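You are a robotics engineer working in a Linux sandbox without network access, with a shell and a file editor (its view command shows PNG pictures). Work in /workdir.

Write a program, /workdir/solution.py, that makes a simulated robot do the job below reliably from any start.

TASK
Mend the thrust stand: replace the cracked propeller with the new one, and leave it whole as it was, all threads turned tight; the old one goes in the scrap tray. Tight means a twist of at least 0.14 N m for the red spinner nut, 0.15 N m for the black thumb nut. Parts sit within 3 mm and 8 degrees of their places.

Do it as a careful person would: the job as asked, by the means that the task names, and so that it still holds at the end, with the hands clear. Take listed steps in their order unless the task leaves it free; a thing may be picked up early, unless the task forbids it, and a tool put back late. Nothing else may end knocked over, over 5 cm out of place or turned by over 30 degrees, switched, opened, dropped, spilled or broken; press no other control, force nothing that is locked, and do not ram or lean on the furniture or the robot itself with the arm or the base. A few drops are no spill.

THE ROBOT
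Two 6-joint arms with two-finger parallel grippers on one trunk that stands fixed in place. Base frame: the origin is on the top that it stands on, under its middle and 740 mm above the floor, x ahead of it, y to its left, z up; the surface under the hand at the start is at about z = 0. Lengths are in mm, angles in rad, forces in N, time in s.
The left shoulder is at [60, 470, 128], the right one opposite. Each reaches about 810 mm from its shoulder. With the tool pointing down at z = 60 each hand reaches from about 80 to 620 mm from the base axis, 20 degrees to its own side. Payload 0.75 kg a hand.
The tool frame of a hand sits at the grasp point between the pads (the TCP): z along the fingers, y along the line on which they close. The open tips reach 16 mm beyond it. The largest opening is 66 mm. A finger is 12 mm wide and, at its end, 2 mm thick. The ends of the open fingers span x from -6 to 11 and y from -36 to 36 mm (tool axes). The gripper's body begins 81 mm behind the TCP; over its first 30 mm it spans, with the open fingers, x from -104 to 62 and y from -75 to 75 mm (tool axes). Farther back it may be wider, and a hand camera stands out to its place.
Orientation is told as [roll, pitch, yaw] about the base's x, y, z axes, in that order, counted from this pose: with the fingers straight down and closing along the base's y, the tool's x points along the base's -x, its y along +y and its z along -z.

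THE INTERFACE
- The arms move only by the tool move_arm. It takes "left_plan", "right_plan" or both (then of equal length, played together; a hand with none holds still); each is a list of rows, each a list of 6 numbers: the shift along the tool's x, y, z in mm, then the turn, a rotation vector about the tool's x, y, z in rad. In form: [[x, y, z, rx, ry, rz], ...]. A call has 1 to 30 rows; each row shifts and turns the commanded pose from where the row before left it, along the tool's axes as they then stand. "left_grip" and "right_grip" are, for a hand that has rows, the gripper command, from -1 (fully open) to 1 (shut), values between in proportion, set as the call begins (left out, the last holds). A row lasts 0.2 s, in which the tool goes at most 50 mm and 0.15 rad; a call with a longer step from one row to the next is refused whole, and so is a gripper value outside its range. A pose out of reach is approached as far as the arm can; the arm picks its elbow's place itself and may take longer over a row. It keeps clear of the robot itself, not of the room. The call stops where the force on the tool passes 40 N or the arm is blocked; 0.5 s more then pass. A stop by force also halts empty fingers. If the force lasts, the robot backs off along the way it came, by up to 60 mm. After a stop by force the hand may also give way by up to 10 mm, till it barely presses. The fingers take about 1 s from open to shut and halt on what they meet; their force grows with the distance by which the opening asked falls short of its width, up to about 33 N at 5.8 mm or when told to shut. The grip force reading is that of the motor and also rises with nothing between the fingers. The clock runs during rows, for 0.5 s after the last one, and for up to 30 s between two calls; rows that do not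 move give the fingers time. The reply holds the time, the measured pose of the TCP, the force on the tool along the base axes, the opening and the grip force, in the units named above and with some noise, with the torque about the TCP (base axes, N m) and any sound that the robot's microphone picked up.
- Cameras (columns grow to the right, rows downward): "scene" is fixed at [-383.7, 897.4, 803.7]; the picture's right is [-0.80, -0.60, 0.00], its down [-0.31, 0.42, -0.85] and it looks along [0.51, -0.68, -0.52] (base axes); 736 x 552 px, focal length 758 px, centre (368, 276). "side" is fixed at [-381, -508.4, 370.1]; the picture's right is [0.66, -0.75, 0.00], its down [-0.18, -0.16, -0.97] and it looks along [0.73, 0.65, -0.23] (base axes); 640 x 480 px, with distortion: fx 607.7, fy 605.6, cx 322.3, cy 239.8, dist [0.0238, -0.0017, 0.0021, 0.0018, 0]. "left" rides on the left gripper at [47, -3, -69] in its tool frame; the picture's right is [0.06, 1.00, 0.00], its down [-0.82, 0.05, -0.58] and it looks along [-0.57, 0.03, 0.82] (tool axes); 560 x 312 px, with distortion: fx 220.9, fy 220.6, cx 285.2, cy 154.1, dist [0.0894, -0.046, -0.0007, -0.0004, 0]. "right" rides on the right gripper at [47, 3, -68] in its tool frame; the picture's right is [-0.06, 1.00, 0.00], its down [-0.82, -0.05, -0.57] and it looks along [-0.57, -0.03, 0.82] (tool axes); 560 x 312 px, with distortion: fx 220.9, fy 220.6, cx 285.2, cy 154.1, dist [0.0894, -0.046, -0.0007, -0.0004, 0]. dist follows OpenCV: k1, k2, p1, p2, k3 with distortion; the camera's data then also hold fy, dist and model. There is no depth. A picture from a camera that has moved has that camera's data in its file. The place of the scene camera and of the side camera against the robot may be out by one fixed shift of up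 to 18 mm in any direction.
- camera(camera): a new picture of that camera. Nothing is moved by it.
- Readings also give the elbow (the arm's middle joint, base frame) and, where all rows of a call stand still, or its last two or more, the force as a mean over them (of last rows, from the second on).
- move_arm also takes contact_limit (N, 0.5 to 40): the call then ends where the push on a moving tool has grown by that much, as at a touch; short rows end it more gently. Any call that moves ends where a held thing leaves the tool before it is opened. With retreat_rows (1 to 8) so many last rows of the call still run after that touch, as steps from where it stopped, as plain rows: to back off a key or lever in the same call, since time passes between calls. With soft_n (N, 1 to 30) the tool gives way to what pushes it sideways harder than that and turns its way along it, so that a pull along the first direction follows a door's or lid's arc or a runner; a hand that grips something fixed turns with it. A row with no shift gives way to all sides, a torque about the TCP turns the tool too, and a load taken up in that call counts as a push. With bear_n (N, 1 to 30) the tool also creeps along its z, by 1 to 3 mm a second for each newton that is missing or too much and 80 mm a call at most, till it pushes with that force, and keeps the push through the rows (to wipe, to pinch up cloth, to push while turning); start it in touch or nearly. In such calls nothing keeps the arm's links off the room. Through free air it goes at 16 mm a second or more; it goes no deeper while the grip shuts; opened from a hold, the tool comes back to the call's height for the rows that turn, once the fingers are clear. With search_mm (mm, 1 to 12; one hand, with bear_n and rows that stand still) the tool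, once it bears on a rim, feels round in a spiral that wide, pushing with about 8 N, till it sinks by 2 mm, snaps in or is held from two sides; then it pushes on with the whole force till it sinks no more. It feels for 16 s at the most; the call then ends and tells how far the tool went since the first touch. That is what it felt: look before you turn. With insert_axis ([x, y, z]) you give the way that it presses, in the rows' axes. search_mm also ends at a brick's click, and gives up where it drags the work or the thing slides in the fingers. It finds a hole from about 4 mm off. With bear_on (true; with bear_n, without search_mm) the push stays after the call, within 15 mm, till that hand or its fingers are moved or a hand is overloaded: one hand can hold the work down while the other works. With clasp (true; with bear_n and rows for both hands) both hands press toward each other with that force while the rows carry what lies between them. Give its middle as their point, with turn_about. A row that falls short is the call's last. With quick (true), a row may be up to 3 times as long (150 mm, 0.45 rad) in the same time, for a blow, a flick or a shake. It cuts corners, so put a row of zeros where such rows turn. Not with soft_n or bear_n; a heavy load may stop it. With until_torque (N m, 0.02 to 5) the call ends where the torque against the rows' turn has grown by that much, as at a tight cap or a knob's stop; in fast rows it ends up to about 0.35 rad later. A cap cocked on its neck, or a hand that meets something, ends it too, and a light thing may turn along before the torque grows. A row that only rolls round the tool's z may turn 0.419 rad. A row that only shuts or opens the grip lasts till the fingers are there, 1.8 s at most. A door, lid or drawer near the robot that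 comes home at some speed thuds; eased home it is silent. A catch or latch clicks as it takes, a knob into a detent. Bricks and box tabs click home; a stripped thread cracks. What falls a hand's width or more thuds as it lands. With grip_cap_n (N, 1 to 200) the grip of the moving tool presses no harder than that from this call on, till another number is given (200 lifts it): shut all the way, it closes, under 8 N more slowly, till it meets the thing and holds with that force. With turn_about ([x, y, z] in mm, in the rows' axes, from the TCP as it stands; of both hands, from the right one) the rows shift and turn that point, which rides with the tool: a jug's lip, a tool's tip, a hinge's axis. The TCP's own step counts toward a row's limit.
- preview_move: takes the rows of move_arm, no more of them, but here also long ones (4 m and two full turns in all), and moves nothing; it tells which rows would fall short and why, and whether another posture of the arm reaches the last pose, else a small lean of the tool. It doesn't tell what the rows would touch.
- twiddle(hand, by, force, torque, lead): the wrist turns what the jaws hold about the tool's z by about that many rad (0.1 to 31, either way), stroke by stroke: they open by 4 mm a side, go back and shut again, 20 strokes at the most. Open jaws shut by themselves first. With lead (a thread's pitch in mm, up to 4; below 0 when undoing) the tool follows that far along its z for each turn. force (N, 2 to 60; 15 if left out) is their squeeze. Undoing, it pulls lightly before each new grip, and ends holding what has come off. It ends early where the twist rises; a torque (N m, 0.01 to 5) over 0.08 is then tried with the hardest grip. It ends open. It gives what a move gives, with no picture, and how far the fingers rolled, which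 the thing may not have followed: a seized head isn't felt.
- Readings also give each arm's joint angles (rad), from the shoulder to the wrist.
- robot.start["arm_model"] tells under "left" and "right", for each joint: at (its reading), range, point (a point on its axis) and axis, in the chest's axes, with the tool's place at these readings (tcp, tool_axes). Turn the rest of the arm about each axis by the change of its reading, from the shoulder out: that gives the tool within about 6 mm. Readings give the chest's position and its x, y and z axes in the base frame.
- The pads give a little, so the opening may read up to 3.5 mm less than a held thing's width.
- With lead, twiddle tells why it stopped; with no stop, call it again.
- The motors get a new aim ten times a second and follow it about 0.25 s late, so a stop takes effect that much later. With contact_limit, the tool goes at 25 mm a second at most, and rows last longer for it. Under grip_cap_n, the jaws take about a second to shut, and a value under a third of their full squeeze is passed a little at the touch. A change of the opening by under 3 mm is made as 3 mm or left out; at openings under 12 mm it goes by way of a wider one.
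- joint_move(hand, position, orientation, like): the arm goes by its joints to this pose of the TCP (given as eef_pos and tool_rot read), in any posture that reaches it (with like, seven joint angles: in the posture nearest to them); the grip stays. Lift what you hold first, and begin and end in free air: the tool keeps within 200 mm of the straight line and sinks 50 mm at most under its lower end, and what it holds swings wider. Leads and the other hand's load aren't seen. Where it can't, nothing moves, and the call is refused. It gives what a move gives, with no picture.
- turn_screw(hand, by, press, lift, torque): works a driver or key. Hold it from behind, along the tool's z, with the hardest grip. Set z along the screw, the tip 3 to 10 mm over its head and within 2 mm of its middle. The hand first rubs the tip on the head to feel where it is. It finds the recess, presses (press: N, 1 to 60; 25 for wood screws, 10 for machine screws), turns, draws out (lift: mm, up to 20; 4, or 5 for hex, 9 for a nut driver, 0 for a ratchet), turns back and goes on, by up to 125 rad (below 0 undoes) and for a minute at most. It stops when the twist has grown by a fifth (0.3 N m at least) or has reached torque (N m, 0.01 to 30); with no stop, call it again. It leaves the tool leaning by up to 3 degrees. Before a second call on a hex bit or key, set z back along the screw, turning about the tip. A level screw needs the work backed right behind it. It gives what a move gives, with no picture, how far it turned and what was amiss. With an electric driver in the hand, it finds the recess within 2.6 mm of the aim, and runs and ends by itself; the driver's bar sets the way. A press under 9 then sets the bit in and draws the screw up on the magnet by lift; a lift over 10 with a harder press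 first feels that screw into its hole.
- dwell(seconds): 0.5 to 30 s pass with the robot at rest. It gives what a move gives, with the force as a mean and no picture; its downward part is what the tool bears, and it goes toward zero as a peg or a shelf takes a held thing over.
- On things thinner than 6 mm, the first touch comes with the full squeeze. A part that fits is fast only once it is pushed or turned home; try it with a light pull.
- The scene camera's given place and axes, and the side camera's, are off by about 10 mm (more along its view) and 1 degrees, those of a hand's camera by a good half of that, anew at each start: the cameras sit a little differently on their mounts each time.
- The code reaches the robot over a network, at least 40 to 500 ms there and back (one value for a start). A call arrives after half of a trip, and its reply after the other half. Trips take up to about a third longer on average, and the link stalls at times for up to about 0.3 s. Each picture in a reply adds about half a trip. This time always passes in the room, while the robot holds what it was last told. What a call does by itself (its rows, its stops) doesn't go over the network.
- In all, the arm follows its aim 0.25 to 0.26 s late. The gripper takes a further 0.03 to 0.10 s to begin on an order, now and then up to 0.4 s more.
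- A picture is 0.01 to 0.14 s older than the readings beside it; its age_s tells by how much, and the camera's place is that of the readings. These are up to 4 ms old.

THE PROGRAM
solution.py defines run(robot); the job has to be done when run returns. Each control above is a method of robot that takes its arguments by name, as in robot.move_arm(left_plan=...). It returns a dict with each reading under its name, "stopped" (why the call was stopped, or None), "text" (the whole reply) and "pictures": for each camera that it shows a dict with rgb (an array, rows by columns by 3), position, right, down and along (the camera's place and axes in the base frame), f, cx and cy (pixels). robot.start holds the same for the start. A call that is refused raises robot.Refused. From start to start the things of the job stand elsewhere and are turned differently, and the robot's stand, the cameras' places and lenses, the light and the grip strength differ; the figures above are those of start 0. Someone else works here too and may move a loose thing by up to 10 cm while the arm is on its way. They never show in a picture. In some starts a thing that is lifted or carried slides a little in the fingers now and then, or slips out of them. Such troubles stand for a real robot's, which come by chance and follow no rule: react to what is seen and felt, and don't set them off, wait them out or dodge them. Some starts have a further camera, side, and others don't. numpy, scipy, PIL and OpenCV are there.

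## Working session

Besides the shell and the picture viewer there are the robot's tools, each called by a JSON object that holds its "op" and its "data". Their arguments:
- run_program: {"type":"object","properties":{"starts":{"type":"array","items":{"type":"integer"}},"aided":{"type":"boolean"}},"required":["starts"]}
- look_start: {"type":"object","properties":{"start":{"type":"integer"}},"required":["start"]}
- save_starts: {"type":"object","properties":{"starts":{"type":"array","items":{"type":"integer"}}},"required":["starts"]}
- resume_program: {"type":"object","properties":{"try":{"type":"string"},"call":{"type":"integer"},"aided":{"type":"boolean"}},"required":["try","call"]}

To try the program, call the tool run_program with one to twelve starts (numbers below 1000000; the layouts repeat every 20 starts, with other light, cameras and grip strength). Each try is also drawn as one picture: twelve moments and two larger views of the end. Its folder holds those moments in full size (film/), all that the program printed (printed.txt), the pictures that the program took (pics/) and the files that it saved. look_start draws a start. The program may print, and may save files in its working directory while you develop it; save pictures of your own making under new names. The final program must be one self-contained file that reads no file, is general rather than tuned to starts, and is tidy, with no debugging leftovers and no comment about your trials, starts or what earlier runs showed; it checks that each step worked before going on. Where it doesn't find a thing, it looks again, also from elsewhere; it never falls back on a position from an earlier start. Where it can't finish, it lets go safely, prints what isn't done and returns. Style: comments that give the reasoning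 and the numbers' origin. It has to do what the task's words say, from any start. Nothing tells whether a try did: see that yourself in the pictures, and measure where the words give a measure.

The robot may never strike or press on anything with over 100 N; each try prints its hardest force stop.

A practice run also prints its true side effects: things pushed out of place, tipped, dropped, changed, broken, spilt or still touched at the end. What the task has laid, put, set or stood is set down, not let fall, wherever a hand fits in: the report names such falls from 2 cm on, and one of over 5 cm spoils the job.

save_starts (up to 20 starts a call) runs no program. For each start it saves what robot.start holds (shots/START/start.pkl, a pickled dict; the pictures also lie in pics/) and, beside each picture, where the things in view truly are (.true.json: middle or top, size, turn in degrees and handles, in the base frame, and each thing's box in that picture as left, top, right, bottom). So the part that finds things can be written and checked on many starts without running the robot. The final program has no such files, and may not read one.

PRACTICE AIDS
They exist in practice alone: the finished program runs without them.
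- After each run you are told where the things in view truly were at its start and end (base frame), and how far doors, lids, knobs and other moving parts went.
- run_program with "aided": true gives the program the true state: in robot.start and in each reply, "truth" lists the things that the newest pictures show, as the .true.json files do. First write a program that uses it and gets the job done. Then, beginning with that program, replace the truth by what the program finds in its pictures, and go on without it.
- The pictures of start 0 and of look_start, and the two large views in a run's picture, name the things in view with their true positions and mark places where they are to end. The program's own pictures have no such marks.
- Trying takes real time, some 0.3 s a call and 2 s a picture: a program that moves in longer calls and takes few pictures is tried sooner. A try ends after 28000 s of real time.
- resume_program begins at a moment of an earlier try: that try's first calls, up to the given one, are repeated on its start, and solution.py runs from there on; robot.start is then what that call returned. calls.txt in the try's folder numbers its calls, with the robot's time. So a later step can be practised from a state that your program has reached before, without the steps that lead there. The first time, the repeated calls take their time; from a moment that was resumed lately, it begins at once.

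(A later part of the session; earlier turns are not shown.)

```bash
            short = solve(self.forward(self.joints)[1], step_between(self.reading, targets[-1]))
            self.bias += .5 * np.clip(short, -.004, .004) * [way == -1, way == 1]

    def settle(self, goal, within=1.):
        """Go to the goal, and correct up to twice if the tool rests beside it."""
        for _ in range(3):
            if norm((self.pose - goal)[:3, 3] * (1, 1, .5)) < within:
                return
            self.go(goal, speed=6)

    def roll(self, by, advance=0., opening=None):
        """Roll about the tool's z, and advance along it."""
        count = int(abs(by) / .41) + 1  # a pure roll may take 0.419 rad a row
        self.send([self.command @ pose(share * advance * UP, share * by * UP)
                   for share in np.arange(1, count + 1) / count], opening)

    def fingers(self, opening):
        """Open or shut where the tool stands; the four rows cover a late start."""
        self.load = None
        slack = self.slack()
        self.send(line(self.command, slack, 45, .14) + [slack] * 3, opening)


E
cat > src/e_job.py <<'E'
# ----------------------------------------------------------------------------
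# The job
# ----------------------------------------------------------------------------

@dataclass(eq=False)
class Thing:
    name: str
    kind: Kind
    arm: Arm
    seat: tuple = None     # of its foot, in the stand's frame
    pin_top: float = 0.    # of the stud or shaft that it goes over
    torque: float = 0.     # N m that make it tight; 0 if it has no thread
    wish: tuple = None     # where to park it if the table is bare there, in the stand's frame
    pose: np.ndarray = None  # where it was last known to be
    mounted: bool = False
    spot: np.ndarray = None  # the parking place kept for it

    @property
    def opening(self):
        return self.kind.width + 15  # room for the hand to be 5 mm off and more


CELL = 5  # the table is mapped in squares this wide, as far as the arms can work on it
CELLS = np.stack(np.mgrid[-150:525:CELL, -600:605:CELL, 0:1], -1)[:, :, 0].astype(float)
READINGS_DOUBT = (7, 7, 7, .07, .07, .07)  # how far a camera may be off before its first fix
FIXED_DOUBT = (4, 4, 4, .03, .03, .03)     # ... and after it
ATTEMPTS = 5
MOST_STROKES = 14  # a thread takes about seven strokes of the wrist
# Where to aim beside the measured pin when a hole misses it: a little over the play.
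AIMS = [(0, 0), (0, 0), (.8, 0), (-.8, 0), (0, .8), (0, -.8), (1.4, .7), (-1.4, -.7)]


class Job:
    def __init__(self, robot):
        self.robot = robot
        self.left, self.right = Arm(robot, "left"), Arm(robot, "right")
        self.active = None  # the arm that is out of its resting place
        self.stand = self.bare = self.tray = None
        self.parts = []
        self.guard_as_found = True

    # Getting about

    def cruise(self, arm):
        """The TCP height at which hand and load clear the stand by 12 mm."""
        tops = [part.seat[2] + part.kind.height for part in self.parts if part.mounted]
        return max(tops + [STUD_TOP]) + max(arm.load.kind.grasp if arm.load else 0, 22) + 12

    def travel(self, arm, goal, opening=None):
        """Rise, cross over everything and come down on the goal; one arm works at a time."""
        if self.active not in (None, arm):
            self.rest(self.active)
        self.active = arm
        height = self.cruise(arm)
        if norm((arm.pose - goal)[:2, 3]) < 30:
            height = min(height, goal[2, 3])
        corners = [at_height(T, height) for T in (arm.pose, goal) if T[2, 3] < height - 3]
        arm.go(*corners, goal, opening=opening)

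    def rest(self, arm):
        self.travel(arm, pointing_down((220, 340 * arm.side, 200)))
        self.active = None

    @staticmethod
    def lookouts(arm):
        """Poses that together show an arm's half of the table.

        The fingers leave a hand camera a strip of 30 degrees, so the hand tilts
        by about that much from one to the next.
        """
        return [pointing_down((x, y * arm.side, z), lean=lean) for x, y, z, lean in
                ((130, 240, 240, -.6), (170, 260, 180, -.4), (200, 200, 240, 0), (220, 200, 240, .45))]

    # Finding things

    def look_round(self):
        """Calibrate the hands, find the stand and the loose things, and map the bare table."""
        fixed = [View(picture, white_balance(picture))
                 for name, picture in self.robot.start["pictures"].items() if name in ("scene", "side")]
        surveys = {arm: self.survey(arm) for arm in (self.left, self.right)}
        views = sum(surveys.values(), [])
        self.locate_stand(self.densest(fixed + views, "yellow", 75, 60))
        for arm, survey in surveys.items():
            for view in survey:
                arm.place_camera(view)
        self.bare = np.any([view.shows("table", CELLS) > .5 for view in views], axis=0)
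        self.list_parts()
        self.new.pose = raised(self.densest(views, "orange", PEG_SEAT + 4, 40), PEG_SEAT)
        self.tray.pose = self.densest(views, "red", TRAY.height / 2, 60)
        self.find(self.new)
        for part in [self.guard, self.spinner, self.washer] + self.nuts:  # the largest chooses first
            self.choose_spot(part)

    def survey(self, arm):
        """Calibrate a hand's camera and take its pictures of the table."""
        views, calibrated = [], False
        for lookout in self.lookouts(arm):
            arm.go(lookout)
            calibrated = calibrated or arm.calibrate()
            views.append(arm.snap())
        self.rest(arm)
        if not calibrated:
            raise GiveUp(f"the {arm.name} camera does not show the fingers clearly")
        for view in views:
            arm.place_camera(view)
            arm.mask_fingers(view)
        return views

    @staticmethod
    def densest(views, colour, height, size):
        """The place on the table over which most of a colour shows at that height."""
        points = CELLS + height * UP
        votes = sum(view.shows(colour, points) for view in views)
        voters = sum(view.sees(points, view.hidden) for view in views)
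        density = cv2.GaussianBlur(votes / np.maximum(voters, 1), None, size / CELL,
                                   borderType=cv2.BORDER_CONSTANT)
        return upright(CELLS.reshape(-1, 3)[density.argmax()])

    def locate_stand(self, guess):
        """Place the stand from two close looks with each hand; these are the first fixes."""
        sightings = []
        for arm in (self.left, self.right):
            good = []
            for x, y, z in ((-25, 70, 170), (-25, 150, 170), (-70, 40, 200), (10, 110, 200), (-70, 120, 160)):
                self.travel(arm, pointing_down(placed(guess, (x, y * arm.side, z))), 66)
                view = arm.look()
                found = self.sight_stand(view, good[-1][2] if good else None, guess)
                if found.share > .3:
                    good.append((arm, view, found.pose))
                if len(good) == 2:
                    break
            else:
                raise GiveUp(f"the {arm.name} camera does not find the thrust stand")
            sightings += good
        # The readings' angles are poor but their shifts are good, so the stand's
        # heading comes from how each hand moved between its two looks.
        read = np.array([view.reading[:3, 3] for _, view, _ in sightings])
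        seen = np.array([placed(inv(stand), view.reading[:3, 3]) for _, view, stand in sightings])
        read_moves, seen_moves = ((p[1::2] - p[::2]) @ (1, 1j, 0) for p in (read, seen))
        yaw = np.angle(read_moves @ seen_moves.conj())
        self.stand = at_height(upright((read - placed(upright((0, 0, 0), yaw), seen)).mean(0), yaw), 0)
        for arm, view, stand in sightings:
            view.eye = self.stand @ inv(stand) @ view.eye
            arm.add_fix(view)

    @staticmethod
    def sight_stand(view, earlier, guess):
        """Fit the stand with its guard on, in a view whose camera may be degrees off."""
        def best(edges, guesses, reaches):
            fits = [fit([view], edges, T, READINGS_DOUBT, reaches, view.eye[:3, 3]) for T in guesses]
            return max(fits, key=lambda found: found.hits)
        places = likely_places([view], GUARD, raised(guess, GUARD_SEAT), 70, count=8)
        guard = best(GUARD.edges, places + [raised(guess if earlier is None else earlier, GUARD_SEAT)], FAR)
        # The wires look the same every eighth of a turn; the stand below does not.
        return best(STAND_EDGES + [wire_flanks(GUARD_SEAT)],
                    [guard.pose @ upright(-GUARD_SEAT * UP, k * np.pi / 4) for k in range(8)], NEAR)

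    def look_at_stand(self, arm, touching=False):
        """A view placed by the stand. Unless the hand is pressing, the arm learns from it."""
        view = arm.look()
        edges = STAND_EDGES + [wire_flanks(GUARD_SEAT)] * self.guard_as_found
        found = fit([view], edges, self.stand, FIXED_DOUBT, pivot=view.eye[:3, 3])
        if found.hits > 100:  # a clear view gives 200 to 500; below 100 a fit can be 2 mm off
            view.eye = self.stand @ inv(found.pose) @ view.eye
            if not touching:
                arm.add_fix(view)
        return view

    @staticmethod
    def measure(view, kind, guess):
        """The pose of a standing thing close to the guess, or None if it is not there."""
        found = fit([view], kind.edges, guess, (5, 5, 3, .01, .01, .1 if kind.period else 1e-4))
        if found.share > .35 and found.hits > 35:  # wrong matches stay under a share of 0.25
            return upright(found.pose[:3, 3], yaw_of(found.pose))
        return None

    def find(self, thing):
        """Look for a loose thing: where it was, then round about, then all over."""
        arm, kind = thing.arm, thing.kind
        x, y = min(thing.pose[0, 3] - 20, self.stand[0, 3]), thing.pose[1, 3]
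        height = 230 if kind is TRAY else kind.height + 105
        viewpoints = [pointing_down((x, y, height))]
        viewpoints += [pointing_down((max(x, 130), y, 230), lean=lean) for lean in (0, .45, -.45)]
        others = [part.pose for part in self.parts if part is not thing and part.kind is kind]
        for viewpoint in viewpoints + self.lookouts(arm):
            self.travel(arm, viewpoint, None if arm.load else 66)
            view = arm.look()
            around, radius = (thing.pose, 140) if viewpoint is viewpoints[0] else (viewpoint, 300)
            found = []
            for level in (PEG_SEAT, 0) if kind is NEW_PROPELLER else (0,):
                places = likely_places([view], kind, at_height(around, level), radius)
                found += [self.measure(view, kind, place) for place in places]
            found = [T for T in found if T is not None and all(norm((T - P)[:2, 3]) > 15 for P in others)]
            if found:
                thing.pose = found[0]
                return view
        raise GiveUp(f"the {thing.name} is not to be found")

    # Parking

    def list_parts(self):
        """The parts, their seats, and the arm and the parking place for each."""
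        # Ties go to the right arm: the tray takes up much of the left side.
        middle = self.left if self.stand[1, 3] > 25 else self.right
        self.nuts = [Thing(f"{arm.name} thumb nut", NUT, arm, (0, POST_Y * arm.side, 74), STUD_TOP, .15,
                           (-105, 150 * arm.side)) for arm in (self.right, self.left)]
        self.guard = Thing("guard", GUARD, middle, (0, 0, GUARD_SEAT), STUD_TOP - 35.5,
                           wish=placed(inv(self.stand), (70, 215 * middle.side, 0))[:2])
        self.spinner = Thing("spinner nut", SPINNER, middle, (0, 0, 70), SHAFT_TOP, .14, (-100, 20 * middle.side))
        self.washer = Thing("washer", WASHER, middle, (0, 0, 60), SHAFT_TOP, wish=(-100, 80 * middle.side))
        self.old = Thing("cracked propeller", OLD_PROPELLER, self.left, (0, 0, 50), SHAFT_TOP, wish=(-100, 200))
        self.new = Thing("new propeller", NEW_PROPELLER, self.right, (0, 0, 50), SHAFT_TOP, wish=(-70, -250))
        self.tray = Thing("scrap tray", TRAY, self.left)
        self.parts = self.nuts + [self.guard, self.spinner, self.washer, self.old, self.new]
        for part in self.parts:
            part.pose, part.mounted = self.stand @ pose(part.seat), part is not self.new

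    def choose_spot(self, part):
        """Keep the bare place nearest to a part's wish at which part and hand have room."""
        def distance_to(point):
            return norm(CELLS[..., :2] - point[:2], axis=-1)

        free = cv2.medianBlur(np.uint8(self.bare), 3)
        for other in self.parts:
            place = other.spot if other.mounted else other.pose
            if other is not part and place is not None:
                for y, radius in other.kind.footprint:
                    free[distance_to(placed(place, (0, y, 0))) < radius] = 0
        room = CELL * cv2.distanceTransform(np.pad(free, 1), cv2.DIST_L2, 5)[1:-1, 1:-1]
        margins = [np.roll(room, -round(y / CELL), 1) - radius - 8 for y, radius in part.kind.footprint]
        margins.append(room - 45)  # for the open fingers
        # The hand is 75 mm wide each way and must clear the trunk's foot (radius 55),
        # the arm's own (105) and the posts; its bracket, 104 mm long, the guard's knob.
        margins.append(distance_to(np.zeros(2)) - 140)
        margins += [distance_to(part.arm.shoulder) - 190, 540 - distance_to(part.arm.shoulder)]
        margins += [distance_to(placed(self.stand, (0, y, 0))) - 95 for y in (-POST_Y, POST_Y)]
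        if part.kind is NUT:
            margins.append(distance_to(self.stand[:3, 3]) - 150)
        if part.kind is not GUARD:  # the bracket would reach over to what stands behind
            margins.append(self.stand[0, 3] - CELLS[..., 0])
        margin = np.min(margins, axis=0)
        cost = distance_to(placed(self.stand, (*part.wish, 0))) + 30 * np.maximum(5 - margin, 0)
        if margin.flat[cost.argmin()] < -8:
            raise GiveUp(f"there is no room to put the {part.name} down")
        part.spot = upright(CELLS.reshape(-1, 3)[cost.argmin()])

    def park(self, part):
        """Set a held part down on its spot, if that is still bare, and see that it stands."""
        arm = part.arm
        for _ in range(ATTEMPTS):
            self.choose_spot(part)
            self.travel(arm, at_height(part.spot @ inv(arm.hold), self.cruise(arm)))
            view = arm.look()
            near = norm(CELLS - part.spot[:3, 3], axis=-1) < max(part.kind.footprint[0][1] - 5, 30)
            hidden = view.hiding("yellow") if part.kind is GUARD else view.hidden | self.load_mask(arm, view)
            taken = near & view.sees(CELLS, hidden) & (view.shows("table", CELLS) == 0)
            if taken.sum() < 10:  # fewer cells than the smallest thing covers
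                break
            self.bare &= ~taken
        self.set_down(part, part.spot)
        part.spot = None
        self.find(part)

    @staticmethod
    def load_mask(arm, view):
        """The pixels that the held part covers."""
        mask = np.zeros_like(view.hidden)
        kind = arm.load.kind
        body = np.vstack([lathe((r + 2, -2), (r + 2, kind.height), y=y) for y, r in kind.footprint])
        pixels = np.int32(view.project(placed(arm.hold, body), arm.mount).clip(-1e4, 1e4))
        return cv2.fillConvexPoly(mask, cv2.convexHull(pixels), 1)

    def set_down(self, part, place):
        """Lower a held part until it is felt to stand, and let go."""
        arm = part.arm
        arm.go(raised(place, 28) @ inv(arm.hold))
        self.measure_hold(arm, arm.look())
        for height in (16, 8, 4, 1, -2, -5, -8, -11, -14):
            arm.go(raised(place, height) @ inv(arm.hold), speed=4, touching=height < 8)
            if (arm.pose @ arm.hold - place)[2, 3] - height > 4:  # in free air it lags by 2 at most
                break
        part.pose = at_height(arm.pose @ arm.hold, place[2, 3])
        self.let_go(part)

    def let_go(self, part):
        part.arm.fingers(part.opening)
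        part.arm.go(raised(part.arm.pose, 35), speed=10)

    def scrap(self, part):
        """Lay the held propeller lengthwise in the middle of the tray."""
        arm = part.arm
        for _ in range(ATTEMPTS):
            self.find(self.tray)
            # Of the two ways round, take the one that leans the hand toward its shoulder.
            turn = min((upright((0, 0, 0), yaw) for yaw in (0, np.pi)),
                       key=lambda turn: norm(arm.to_wrist(self.tray.pose @ turn @ inv(arm.hold))))
            tray = self.tray.pose @ turn
            for height in (150, 70):
                if tray is not None:
                    self.travel(arm, at_height(tray, height) @ inv(arm.hold))
                    tray = self.measure(arm.look(), TRAY, tray)
            if tray is not None:
                break
        else:
            raise GiveUp("the scrap tray is not where it seems to be")
        self.set_down(part, raised(tray, TRAY_FLOOR))
        arm.go(raised(arm.pose, 110) @ pose((25, 0, 0)), opening=66)
        if self.measure(arm.look(), part.kind, part.pose) is None:
            raise Setback("it is not seen in the tray")

    # Taking hold

    def close_on(self, part):
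        """Shut the fingers and see that they have met the part."""
        arm = part.arm
        arm.fingers(0)
        # The pads give by up to 3.5 mm.
        if not -5 < arm.opening - part.kind.width < 3:
            part.mounted = False
            raise Setback("the fingers did not meet it")
        arm.load, arm.hold = part, inv(arm.pose) @ part.pose
        arm.hold[1, 3] = 0  # the fingers centre it
        if not part.kind.period:  # a round part counts as heading the way the tool does
            arm.hold = arm.hold @ upright((0, 0, 0), yaw_of(arm.pose) - yaw_of(part.pose))

    def measure_hold(self, arm, view):
        """See how the load sits in the fingers; tells whether it could be made out."""
        kind, tool = arm.load.kind, view.eye @ inv(arm.mount)
        doubt = np.array([2, 2, 1, .03, .03, .1 if kind.period else 1e-4])
        for reaches, widen in ((NEAR, 1), (FAR, 3)):  # the second is for a part that has slid
            found = fit([view], kind.edges, tool @ arm.hold, widen * doubt, reaches, placed(tool, 12 * UP))
            if found.share > .3:
                arm.hold = inv(tool) @ found.pose
                return True
        return False

    def grip_pose(self, part, yaw=0.):
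        """The tool pose for gripping a part where it is; yaw is for round ones."""
        arm, kind, lean = part.arm, part.kind, 0.
        if kind is GUARD:
            yaw = wrapped(yaw_of(part.pose), np.pi)
        elif kind.period:  # across the blades, with the camera on the shoulder's side
            yaw = wrapped(yaw_of(part.pose), np.pi) - arm.side * np.pi / 2
        if kind is OLD_PROPELLER:  # leaning, the arm on the tray's side reaches the shaft too
            return pointing_down(placed(part.pose, 6.5 * UP), yaw, .42) @ pose((-2, 0, -15))
        return pointing_down(placed(part.pose, kind.grasp * UP), yaw, lean)

    def pick_up(self, part):
        """Take a loose part, looking again on the way down in case it has been moved."""
        arm = part.arm
        view = self.find(part)

        def finger_room(yaw):
            tips = placed(upright(part.pose[:3, 3], yaw), box((-8, 0), (-28, -22, 22, 28), (0,)))
            return view.shows("table", tips).mean() - .15 * abs(yaw)
        yaw = max(np.arange(-2, 3) * np.pi / 4, key=finger_room)
        self.travel(arm, raised(self.grip_pose(part, yaw), 60), part.opening)
        for height in (32, 14):
            arm.go(raised(self.grip_pose(part, yaw), height), speed=8)
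            seen = self.measure(arm.look(), part.kind, part.pose)
            if seen is None:
                raise Setback("it is no longer where it was seen")
            part.pose = seen
        arm.go(raised(self.grip_pose(part, yaw), 6), speed=4)
        arm.settle(self.grip_pose(part, yaw))
        self.close_on(part)
        self.lift_clear(part, 20)
        self.measure_hold(arm, arm.look())

    def lift_clear(self, part, by):
        """Lift in short steps, each of which brings the part back over its pin."""
        start = part.arm.pose
        for height in np.linspace(0, by, int(by / 8) + 2)[1:]:
            part.arm.go(raised(start, height), speed=4, touching=True)
        if (part.arm.pose - start)[2, 3] < by - 7:
            raise Setback("it does not come up")
        part.mounted = False

    def take_off(self, part):
        """Take a part off its stud or the shaft, unscrewing it if it has a thread."""
        arm = part.arm
        part.pose = self.stand @ pose(part.seat)
        self.travel(arm, raised(self.grip_pose(part), 50), part.opening)
        view = self.look_at_stand(arm)
        if part.kind in (OLD_PROPELLER, NEW_PROPELLER):  # it may have turned on the shaft
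            fits = [fit([view], part.kind.edges, part.pose @ upright((0, 0, 0), yaw), (.3, .3, .3, .01, .01, .1))
                    for yaw in np.arange(-1.5, 1.6, .15)]
            part.pose = upright(part.pose[:3, 3], yaw_of(max(fits, key=lambda found: found.hits).pose))
        arm.go(raised(self.grip_pose(part), 28), speed=6)
        self.look_at_stand(arm)
        for height in (16, 7):
            arm.go(raised(self.grip_pose(part), height), speed=5)
        if part.torque:
            self.unscrew(part)
        else:
            arm.settle(self.grip_pose(part))
            self.close_on(part)
        self.guard_as_found &= part is not self.guard
        self.lift_clear(part, max(part.pin_top + 10 - (arm.pose @ arm.hold)[2, 3], 8))

    # Threads

    def regrip(self, part, above_seat, sense):
        """Open, wind the wrist back for a full stroke in that sense, and grip the nut anew."""
        arm = part.arm
        arm.fingers(part.opening)
        arm.roll(arm.room(-sense))
        part.pose = raised(self.stand @ pose(part.seat), above_seat)
        arm.settle(self.grip_pose(part, yaw_of(arm.pose)), 1.2)
        self.close_on(part)

    @staticmethod
    def turn_nut(arm, by):
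        arm.roll(by, by * PITCH / (2 * np.pi))

    @staticmethod
    def comes_up(arm):
        """Try the held nut with a light pull: 0.025 rad at the shoulder are about 10 N."""
        start = arm.pose
        pull = .025 * max(norm(arm.to_wrist(start)[:2]), 350)
        arm.go(raised(start, pull), speed=5, touching=True)
        return (arm.pose - start)[2, 3] > pull / 2

    def unscrew(self, part):
        arm = part.arm
        for stroke in range(MOST_STROKES):
            self.regrip(part, min(stroke * PITCH, THREAD), -1)
            self.turn_nut(arm, arm.room(-1))
            if self.comes_up(arm):
                return
        raise GiveUp(f"the {part.name} does not come undone")

    def start_thread(self, part):
        """Turn a nut that rests on its thread by a full stroke; tells whether it has caught."""
        arm = part.arm
        arm.roll(arm.room(-1))
        self.turn_nut(arm, arm.room(1))
        return not self.comes_up(arm)

    def tighten(self, part):
        """Run a nut down and turn on until the twist beyond the wrist's friction is enough."""
        arm, twists = part.arm, []
        for stroke in range(1, MOST_STROKES):
            self.regrip(part, max(THREAD - stroke * PITCH, 0), 1)
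            while arm.room(1) > .4:
                self.turn_nut(arm, min(arm.room(1), .8))
                twists.append(arm.twist)
                friction = min(np.median(twists[:14]), .1)
                if len(twists) >= 3 and min(twists[-3:]) - friction > part.torque:
                    return
        raise GiveUp(f"the {part.name} does not get tight")

    # Putting on

    def put_on(self, part):
        """Bring a held part over its pin and down on its seat, and tighten it if it is a nut."""
        arm = part.arm
        seat = self.stand @ pose(part.seat)
        # The stand shows best with the tool at yaw 0, so a propeller goes on crosswise.
        entry = seat @ upright((0, 0, 0), -np.round(yaw_of(inv(arm.hold)) / (np.pi / 2)) * np.pi / 2)
        self.travel(arm, at_height(entry, part.pin_top + 22) @ inv(arm.hold))
        self.look_at_stand(arm)
        for aim in AIMS:
            if self.enter(part, pose((*aim, 0)) @ entry) and (not part.torque or self.start_thread(part)):
                break
        else:
            raise Setback("it does not go on")
        part.mounted = True
        if part.torque:
            self.tighten(part)
        else:
            if part.kind is NEW_PROPELLER:
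                arm.go(raised(entry, 12) @ inv(arm.hold), speed=4, touching=True)
                arm.roll(-np.pi / 2)
                entry = entry @ upright((0, 0, 0), np.pi / 2)
            for height in (6, 1, -4):
                arm.go(raised(entry, height) @ inv(arm.hold), speed=4, touching=True)
        view = self.look_at_stand(arm, touching=True)
        self.measure_hold(arm, view)
        part.pose = view.eye @ inv(arm.mount) @ arm.hold
        self.let_go(part)
        if norm((part.pose - seat)[:3, 3]) > 3:
            raise Setback("it is not on its seat")

    def enter(self, part, entry):
        """Lower a held part's hole over its pin; tells whether it went on."""
        arm = part.arm

        def lower_to(height):
            arm.go(at_height(entry, part.pin_top + height) @ inv(arm.hold), speed=4, touching=height < 4)

        lower_to(14)
        if not self.measure_hold(arm, self.look_at_stand(arm)):
            raise Setback("it cannot be made out in the fingers")
        for height in (9, 5, 1.5, -3):
            lower_to(height)
        if part.kind is SPINNER:  # its thread begins at its foot, so only turning tells
            return True
        lower_to(-8)
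        return (arm.pose @ arm.hold)[2, 3] < part.pin_top - 3

    # The whole

    def move(self, part, deliver):
        """Take a part from wherever it is and deliver it, starting afresh after a setback."""
        for _ in range(ATTEMPTS):
            try:
                self.free_hand(part.arm)
                (self.take_off if part.mounted else self.pick_up)(part)
                return deliver(part)
            except Setback as trouble:
                print(f"{part.name}: {trouble}")
        raise GiveUp(f"the {part.name} failed {ATTEMPTS} times")

    def free_hand(self, arm):
        """Leave a load on its pin or park it, and raise the open hand."""
        part = arm.load
        if part and not part.mounted:
            self.park(part)
        elif arm.pose[2, 3] < self.cruise(arm) - 3:
            arm.fingers(40)
            arm.go(at_height(arm.pose, self.cruise(arm)), speed=12)

    def steps(self):
        off = self.nuts + [self.guard, self.spinner, self.washer]
        return ([(f"take the {part.name} off", part, self.park) for part in off]
                + [("put the cracked propeller in the scrap tray", self.old, self.scrap)]
                + [(f"put the {part.name} on", part, self.put_on) for part in [self.new] + off[::-1]])

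    def withdraw(self):
        if self.active:
            self.free_hand(self.active)
            self.rest(self.active)


def run(robot):
    job = Job(robot)
    job.look_round()
    for _, part, deliver in job.steps():
        job.move(part, deliver)
    job.withdraw()
E
cat > wrap.py <<'E'


# ======================= development hooks =======================
import pickle,time,traceback,base64,io
np.set_printoptions(precision=2,suppress=True,linewidth=200)
OUT=open('dbg.txt','w');LOG=[];KIN=[]
def P(*a): print('[%d %.0f]'%(RB.n,RB.t),*a,file=OUT,flush=True)
def sh(T): return np.r_[T[:3,3],np.degrees(Rotation.from_matrix(T[:3,:3]).as_euler('xyz'))].round(1)
def st(T): return sh(T@FINGERS_DOWN)
class Rb:
    def __init__(s,r,n): s.r=r;s.start=r.start;s.Refused=r.Refused;s.n=n;s.t=0;s.last=r.start;s.truth=None
    def __getattr__(s,k):
        def f(**kw):
            r=getattr(s.r,k)(**kw);s.n+=1;s.t=r.get('t',s.t);s.truth=r.get('truth')
            if k!='camera':
                s.last=r
                ex=[l for l in r['text'].split('\n') if not l.startswith(('t:','left_','right_','chest','truth')) and 'joints allow' not in l]
                if ex or r['stopped']: P('   !!',ex,r['stopped'])
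            return r
        return f
def tru(part):
    key=part.name.replace('left ','').replace('right ','')
    c=[t for t in RB.truth or [] if key in t['name'] and 'centre' in t]
    if not c: return ''
    t=min(c,key=lambda t:norm(np.array(t['centre'][:2])-part.arm.pose[:2,3]))
    return 'TRUE %s foot %s yaw %s tilt %s'%(t['centre'][:2],t['foot_top_z'][0],t['yaw'],t['tilt'])
def hook(cls,name,after=None,before=None):
    raw=cls.__dict__[name];static=isinstance(raw,staticmethod);f=raw.__func__ if static else raw
    def g(*a,**k):
        if before: before(*a,**k)
        r=f(*a,**k)
        if after: after(r,*a,**k)
        return r
    setattr(cls,name,staticmethod(g) if static else g)
_fit=fit;LAST=[None,None]
def fit(views,edges,guess,*a,**k):
    r=_fit(views,edges,guess,*a,**k);LAST[:]=r,guess;return r
def lf(): return 'hits %.0f share %.2f'%LAST[0][1:]
def h_snap(v,a):
    v.n=RB.n;LOG.append(dict(n=RB.n,h=a.name,view=v,mount=a.mount,gains=a.gains,hold=a.hold if a.load else None,load=a.load and a.load.name,truth=RB.truth))
    for l in LOG[:-40]: pack(l)
def pack(l):
    if 'view' in l:
        v=l.pop('view');l.update(p=dict(v.picture,rgb=cv2.imencode('.png',v.picture['rgb'])[1]),T=v.eye,w=v.opening,read=v.reading)
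hook(Arm,'snap',h_snap)
hook(Arm,'calibrate',lambda r,a:P('calib',a.name,step_between(a.told_mount,a.mount)*[1,1,1,57,57,57],lf()))
hook(Arm,'send',lambda r,a,*x,**k:KIN.append((a.name,a.command,a.reading,a.joints,RB.last[a.name+'_contact_force'],RB.last[a.name+'_moment'],a.opening,RB.n)))
def h_go(r,a,*g,**k):
    e=step_between(g[-1],a.pose);P('      go',a.name[0],st(g[-1]),'e',e[:3].round(1),np.degrees(e[3:]).round(1),'F',RB.last[a.name+'_contact_force'],'w',a.opening,tru(a.load) if a.load else '')
hook(Arm,'go',h_go)
def h_fix(a,v):
    e=step_between(moved(v.reading,a.error(v.reading)),v.eye@inv(a.mount));P('   fix',a.name,e[:3],np.degrees(e[3:]))
hook(Arm,'add_fix',before=h_fix)
hook(Job,'sight_stand',lambda r,*a:P('sight',sh(r.pose),r[1:]))
hook(Job,'locate_stand',lambda r,j,g:P('stand',sh(j.stand),'guess',g[:2,3]))
hook(Job,'look_at_stand',lambda r,*a,**k:P('   standfit',lf()))
hook(Job,'measure',lambda r,*a,**k:P('   measure',sh(LAST[0].pose),lf(),r is not None))
hook(Job,'measure_hold',lambda r,j,a,v:P('   hold',a.load.name,st(a.hold),lf(),'world',sh(inv(j.stand)@v.eye@inv(a.mount)@a.hold),tru(a.load)))
hook(Job,'find',lambda r,j,t,*a:P('found',t.name,sh(t.pose),tru(t)))
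hook(Job,'choose_spot',lambda r,j,t:P('spot',t.name,t.spot[:2,3]))
hook(Job,'close_on',lambda r,j,t:P('   closed',t.name,t.arm.opening,RB.last[t.arm.name+'_gripper_force'],st(t.arm.hold),tru(t)))
hook(Job,'turn_nut',lambda r,a,by:P('   turn %.1f twist %.2f w %.1f'%(by,a.twist,a.opening),st(a.pose),RB.last[a.name+'_contact_force'],tru(a.load)))
hook(Job,'comes_up',lambda r,*a:P('   comes_up',r))
hook(Job,'enter',lambda r,j,t,e,*a:P('ENTER',t.name,r,sh(inv(j.stand)@t.arm.pose@t.arm.hold)))
for nm in('take_off','pick_up','park','put_on','scrap','tighten'): hook(Job,nm,before=lambda j,t,*a,nm=nm:P('==',nm,t.name))
_print=print
def print(*a,**k):
    if not k: P('PRINT',*a)
    _print(*a,**k)
KINDS=dict(NUT=NUT,SPINNER=SPINNER,WASHER=WASHER,GUARD=GUARD,NEW=NEW_PROPELLER,OLD=OLD_PROPELLER,TRAY=TRAY,Job=Job,Arm=Arm,Thing=Thing)
class Pk(pickle.Pickler):
    def persistent_id(s,o):
        if o is RB: return 'robot'
        for k,v in KINDS.items():
            if o is v: return k
class Un(pickle.Unpickler):
    def persistent_load(s,k): return RB if k=='robot' else KINDS[k]
STATES={};STEP=[0]
def h_move(j,part,deliver):
    b=io.BytesIO();Pk(b).dump(j);STATES[STEP[0]]=(RB.n,b.getvalue());P('######## step',STEP[0],part.name);STEP[0]+=1
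    if STEP[0]>STOP: raise KeyboardInterrupt
hook(Job,'move',before=h_move)
_run=run
def run(robot):
    global RB
    RB=Rb(robot,RESUME[1] if RESUME else 0);t0=time.time()
    try:
        if RESUME:
            job=Un(io.BytesIO(base64.b64decode(RESUME[2]))).load();STEP[0]=RESUME[0]
            Job.__init__=lambda s,r:s.__dict__.update(job.__dict__);Job.look_round=lambda s:None
            steps=Job.steps;Job.steps=lambda s:steps(s)[RESUME[0]:]
        _run(RB)
    except KeyboardInterrupt: pass
    except Exception: print(traceback.format_exc()[-900:])
    finally:
        for l in LOG: pack(l)
        pickle.dump(LOG,open('log.pkl','wb'));pickle.dump(KIN,open('kin.pkl','wb'));pickle.dump(STATES,open('states.pkl','wb'));_print('end',RB.n,RB.t,'real',round(time.time()-t0))
E
cat > mk.py <<'E'
"mk.py [final] | [stop=N] [run_dir step]"
import sys,pickle,base64,glob
src=''.join(open(f).read() for f in sorted(glob.glob('/workdir/dev/src/*.py')))
open('/workdir/dev/vis.py','w').write(src)
A=sys.argv[1:]
if A!=['final']:
    stop=99;res=None
    if A and A[0].startswith('stop='): stop=int(A.pop(0)[5:])
    if A:
        n,b=pickle.load(open(f'/workdir/runs/{A[0]}/states.pkl','rb'))[int(A[1])];res=(int(A[1]),n,base64.b64encode(b));print('resume at call',n)
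    src+=open('/workdir/dev/wrap.py').read()+f'\nSTOP={stop}\nRESUME={res!r}\n'
open('/workdir/solution.py','w').write(src)
E
python mk.py; export OMP_NUM_THREADS=1 OPENBLAS_NUM_THREADS=1
cat > t2.py <<'E'
from t1 import *
import glob
st=pickle.load(open('../shots/0/start.pkl','rb'));print([k for k in st])
# calibration offline
for run in ('009_start24','012_start14','012_start18','008_start6'):
  for h in('left','right'):
    fs=sorted(glob.glob(f'../runs/{run}/pics/*_{h}.png'))[:4]
    if len(fs)<4: continue
    def ld(f):
        p=json.load(open(f[:-3]+'json'));p=p.get('camera',p) if isinstance(p.get('camera'),dict) else p;p['rgb']=cv2.imread(f)[...,::-1].copy();return p
    class R: start=st
    a=Arm(R,h);a.gains=white_balance(ld(fs[0]));it=iter([(3,18),(2,40),(1,65.6)])
    def snap():
        i,w=next(it);v=View(ld(fs[i]),a.gains);v.opening=w;return v
    a.snap=snap;a.send=lambda *x:None;print(run,h,a.calibrate(),step_between(a.told_mount,a.mount)*[1,1,1,57,57,57])
    if run[:3]=='009': print('   vs old',step_between([l for l in L[9] if l['h']==h][0]['mount'],a.mount)*[1,1,1,57,57,57])
rng=np.random.default_rng(0)
for i in (0,16):
  for k in range(8):
    v=mk(L[9][i]);T=v.eye;v.eye=moved(T,rng.normal(size=6)*[4,4,4,.045,.045,.045],placed(T,[0,0,80]));t=time.time()
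    f=Job.sight_stand(v,None,upright([315+rng.normal()*15,rng.normal()*15,0]));print(i,step_between(T,v.eye)*[1,1,1,57,57,57],step_between(T,upright([315,0,0])@inv(f.pose)@v.eye)*[1,1,1,57,57,57],round(f.hits),round(f.share,2),round(time.time()-t,1))
E
python t2.py
```

```text
['stopped', 'text', 't', 'left_eef_pos', 'left_tool_rot', 'left_contact_force', 'left_moment', 'left_gripper_width', 'left_gripper_force', 'left_joint angles', 'left_elbow', 'right_eef_pos', 'right_tool_rot', 'right_contact_force', 'right_moment', 'right_gripper_width', 'right_gripper_force', 'right_joint angles', 'right_elbow', 'chest position', 'chest axes', 'pictures', 'arm_model']
009_start24 left True [-3.04  5.79  8.08 -0.68  0.03 -0.15]
   vs old [-0.18  0.    0.39  0.01 -0.    0.01]
009_start24 right True [ 6.84  0.16 -9.97 -0.31  0.32  0.38]
   vs old [-0.25  0.01  0.42  0.01  0.03  0.01]
0 [-1.1  -1.59  1.45  0.27 -1.37  0.93] [ 0.34 -0.01  0.06 -0.    0.08  0.04] 416 0.47 1.1
0 [-9.37 -4.69 -7.64  0.11 -5.96 -0.56] [ 0.33 -0.02  0.05 -0.    0.08  0.04] 418 0.47 1.1
0 [-2.57 -7.17  1.39  2.67 -0.33  3.5 ] [ 0.35 -0.01  0.07 -0.    0.09  0.04] 417 0.47 1.2
0 [ 2.23  2.61 -4.11 -2.36 -1.17  0.56] [ 0.34 -0.01  0.07 -0.    0.08  0.04] 417 0.47 1.0
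0 [-2.53  1.4  -0.48  0.91 -1.68 -0.33] [ 0.34 -0.01  0.07 -0.    0.08  0.04] 415 0.47 1.1
0 [-4.22  4.39  6.01  2.    0.68 -0.81] [ 0.34 -0.01  0.05 -0.    0.08  0.04] 417 0.47 1.1
0 [ 7.07  7.45  1.19 -3.1  -0.01  1.68] [ 0.32 -0.01  0.05 -0.    0.08  0.04] 417 0.47 1.0
0 [ 0.73  7.16 -5.81 -1.7  -1.12 -3.  ] [ 0.34 -0.01  0.07 -0.    0.09  0.04] 417 0.47 1.1
16 [ 3.12 -0.61  7.54  3.39  1.62 -5.65] [-0.05  0.1  -0.09 -0.05 -0.    0.04] 517 0.59 1.1
16 [ 2.08 -0.53  5.93 -3.39 -1.7   2.4 ] [-0.05  0.11 -0.1  -0.05 -0.    0.04] 517 0.59 1.1
16 [-2.96 -0.69 -4.2  -2.8  -3.28  1.62] [-0.05  0.11 -0.1  -0.05 -0.    0.04] 517 0.59 1.1
16 [-4.39  3.63 -2.24  4.04 -1.11 -1.89] [-0.04  0.1  -0.09 -0.05 -0.    0.04] 516 0.59 1.2
16 [ 2.15 -0.12 -4.35 -3.59  1.29  2.54] [-0.05  0.11 -0.1  -0.05 -0.    0.04] 517 0.59 1.0
16 [-2.91 -7.74 -7.82  1.59 -5.77  0.99] [-0.05  0.11 -0.1  -0.05 -0.    0.04] 517 0.59 1.1
16 [ 4.04  1.71  5.55 -1.95  3.64  1.86] [-0.04  0.11 -0.1  -0.05 -0.    0.04] 517 0.59 1.2
16 [ 2.81  9.18 -0.08 -3.66 -0.35 -1.97] [-0.05  0.11 -0.1  -0.05 -0.    0.04] 517 0.59 1.2
```

{"op": "run_program", "data": {"starts": [20,21,22], "aided": true}}

```text
start 20: the program ran to its end; ended at 388 s after 315 calls; force stops 0; side effects: ts nut left is still touched; picture: runs/014_start20/film.png
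truly, at the start (base frame, mm): new propeller middle [265.0, -225.0, 23.0], turned -86.0 degrees; propeller washer middle [265.0, 50.0, 65.0], turned -90.0 degrees; yellow wire guard middle [265.0, 50.0, 77.0], turned -90.0 degrees; red spinner nut middle [265.0, 50.0, 82.0], turned -90.0 degrees; black thumb nut middle [265.0, 162.0, 83.0], turned -90.0 degrees; black thumb nut middle [265.0, -62.0, 83.0], turned -90.0 degrees; cracked propeller middle [265.0, 50.0, 55.0], turned -90.0 degrees; scrap top [273.0, 321.0, 4.0], turned -82.0 degrees; thrust stand leaflet middle [496.0, 178.0, 133.0], turned -95.0 degrees; scrap tray middle [273.0, 321.0, 14.0], turned -82.0 degrees
truly, at the end (base frame, mm): new propeller middle [265.0, -225.0, 23.0], turned -86.0 degrees; propeller washer middle [265.0, 50.0, 65.0], turned -90.0 degrees; yellow wire guard middle [265.0, 50.0, 77.0], turned -90.0 degrees; red spinner nut middle [265.0, 50.0, 82.0], turned -90.0 degrees; black thumb nut middle [265.0, 162.0, 86.0], turned 99.0 degrees; black thumb nut middle [161.0, -103.0, 9.0], turned -110.0 degrees; cracked propeller middle [265.0, 50.0, 55.0], turned -90.0 degrees; scrap top [273.0, 321.0, 4.0], turned -82.0 degrees; scrap tray middle [273.0, 321.0, 14.0], turned -82.0 degrees; thrust stand leaflet middle [496.0, 178.0, 133.0], turned -95.0 degrees; bench power supply middle [350.0, -470.0, 45.0], turned -90.0 degrees
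left thumb nut: it slipped out of the fingers
Traceback (most recent call last):
  File "solution.py", line 1262, in run
    _run(RB)
    ~~~~^^^^
  File "solution.py", line 1169, in run
    job.move(part, deliver)
    ~~~~~~~~^^^^^^^^^^^^^^^
  File "solution.py", line 1201, in g
    r=f(*a,**k)
  File "solution.py", line 1138, in move
    (self.take_off if part.mounted else self.pick_up)(part)
    ~~~~~~~~~~~~~~~~~~~~~~~~~~~~~~~~~~~~~~~~~~~~~~~~~^^^^^^
  File "solution.py", line 1201, in g
    r=f(*a,**k)
  File "solution.py", line 1023, in take_off
    self.unscrew(part)
    ~~~~~~~~~~~~^^^^^^
  File "solution.py", line 1060, in unscrew
    raise GiveUp(f"the {part.name} does not come undone")
<run_path>.GiveUp: the left thumb nut does not come undone

end 315 388.1 real 526

start 21: the program ran to its end; ended at 886 s after 583 calls; force stops 0; side effects: ts nut left is still touched; picture: runs/014_start21/film.png
truly, at the start (base frame, mm): new propeller middle [315.0, -375.0, 23.0], turned -86.0 degrees; propeller washer middle [315.0, -100.0, 65.0], turned -90.0 degrees; yellow wire guard middle [315.0, -100.0, 77.0], turned -90.0 degrees; red spinner nut middle [315.0, -100.0, 82.0], turned -90.0 degrees; black thumb nut middle [315.0, 12.0, 83.0], turned -90.0 degrees; black thumb nut middle [315.0, -212.0, 83.0], turned -90.0 degrees; cracked propeller middle [315.0, -100.0, 55.0], turned -90.0 degrees; scrap top [229.0, 219.0, 4.0], turned -83.0 degrees; scrap tray middle [229.0, 219.0, 14.0], turned -83.0 degrees; thrust stand leaflet middle [558.0, -150.0, 133.0], turned -94.0 degrees
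truly, at the end (base frame, mm): new propeller middle [315.0, -375.0, 23.0], turned -86.0 degrees; propeller washer middle [315.0, -100.0, 65.0], turned -90.0 degrees; yellow wire guard middle [315.0, -100.0, 77.0], turned -90.0 degrees; red spinner nut middle [315.0, -100.0, 82.0], turned -90.0 degrees; black thumb nut middle [315.0, 12.0, 87.0], turned 44.0 degrees; black thumb nut middle [216.0, -246.0, 9.0], turned -117.0 degrees; cracked propeller middle [315.0, -100.0, 55.0], turned -90.0 degrees; scrap top [229.0, 219.0, 4.0], turned -83.0 degrees; scrap tray middle [229.0, 219.0, 14.0], turned -83.0 degrees; thrust stand leaflet middle [558.0, -150.0, 133.0], turned -94.0 degrees; bench power supply middle [400.0, -620.0, 45.0], turned -90.0 degrees
left thumb nut: it slipped out of the fingers
left thumb nut: it slipped out of the fingers
left thumb nut: it slipped out of the fingers
left thumb nut: it slipped out of the fingers
Traceback (most recent call last):
  File "solution.py", line 1262, in run
    _run(RB)
    ~~~~^^^^
  File "solution.py", line 1169, in run
    job.move(part, deliver)
    ~~~~~~~~^^^^^^^^^^^^^^^
  File "solution.py", line 1201, in g
    r=f(*a,**k)
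  File "solution.py", line 1138, in move
    (self.take_off if part.mounted else self.pick_up)(part)
    ~~~~~~~~~~~~~~~~~~~~~~~~~~~~~~~~~~~~~~~~~~~~~~~~~^^^^^^
  File "solution.py", line 1201, in g
    r=f(*a,**k)
  File "solution.py", line 1023, in take_off
    self.unscrew(part)
    ~~~~~~~~~~~~^^^^^^
  File "solution.py", line 1060, in unscrew
    raise GiveUp(f"the {part.name} does not come undone")
<run_path>.GiveUp: the left thumb nut does not come undone

end 583 885.7 real 1063

start 22: the program ran to its end; ended at 354 s after 267 calls; force stops 0; side effects: none; picture: runs/014_start22/film.png
truly, at the start (base frame, mm): new propeller middle [265.0, -325.0, 23.0], turned -86.0 degrees; propeller washer middle [265.0, -50.0, 65.0], turned -90.0 degrees; yellow wire guard middle [265.0, -50.0, 77.0], turned -90.0 degrees; red spinner nut middle [265.0, -50.0, 82.0], turned -90.0 degrees; black thumb nut middle [265.0, 62.0, 83.0], turned -90.0 degrees; black thumb nut middle [265.0, -162.0, 83.0], turned -90.0 degrees; cracked propeller middle [265.0, -50.0, 55.0], turned -90.0 degrees; scrap top [173.0, 258.0, 4.0], turned -70.0 degrees; thrust stand leaflet middle [576.0, -44.0, 133.0], turned -103.0 degrees; scrap tray middle [173.0, 258.0, 14.0], turned -70.0 degrees; bench power supply middle [350.0, -570.0, 45.0], turned -90.0 degrees
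truly, at the end (base frame, mm): new propeller middle [265.0, -325.0, 23.0], turned -86.0 degrees; propeller washer middle [265.0, -50.0, 65.0], turned -90.0 degrees; yellow wire guard middle [265.0, -50.0, 77.0], turned -90.0 degrees; red spinner nut middle [265.0, -50.0, 82.0], turned -90.0 degrees; black thumb nut middle [265.0, 62.0, 84.0], turned -136.0 degrees; black thumb nut middle [199.0, -290.0, 9.0], turned -117.0 degrees; cracked propeller middle [265.0, -50.0, 55.0], turned -90.0 degrees; scrap top [173.0, 258.0, 4.0], turned -70.0 degrees; thrust stand leaflet middle [576.0, -44.0, 133.0], turned -103.0 degrees; bench power supply middle [350.0, -570.0, 45.0], turned -90.0 degrees; scrap tray middle [173.0, 258.0, 14.0], turned -70.0 degrees
left thumb nut: the fingers did not meet it
left thumb nut: it is no longer where it was seen
line 988, in pick_up
    arm.go(raised(self.grip_pose(part, yaw), height), speed=8)
    ~~~~~~^^^^^^^^^^^^^^^^^^^^^^^^^^^^^^^^^^^^^^^^^^^^^^^^^^^^
  File "solution.py", line 1201, in g
    r=f(*a,**k)
  File "solution.py", line 605, in go
    self.send(line(self.command, commands[0], 45, .14) + commands[1:], opening)
    ~~~~~~~~~^^^^^^^^^^^^^^^^^^^^^^^^^^^^^^^^^^^^^^^^^^^^^^^^^^^^^^^^^^^^^^^^^^
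  File "solution.py", line 1201, in g
    r=f(*a,**k)
  File "solution.py", line 571, in send
    reply = self.robot.move_arm(**order)
  File "solution.py", line 1184, in f
    r=getattr(s.r,k)(**kw);s.n+=1;s.t=r.get('t',s.t);s.truth=r.get('truth')
           ~~~~~~~~~~~~^^
Refused: row 1 steps farther than a row can; nothing moved

end 266 354.3 real 532
```

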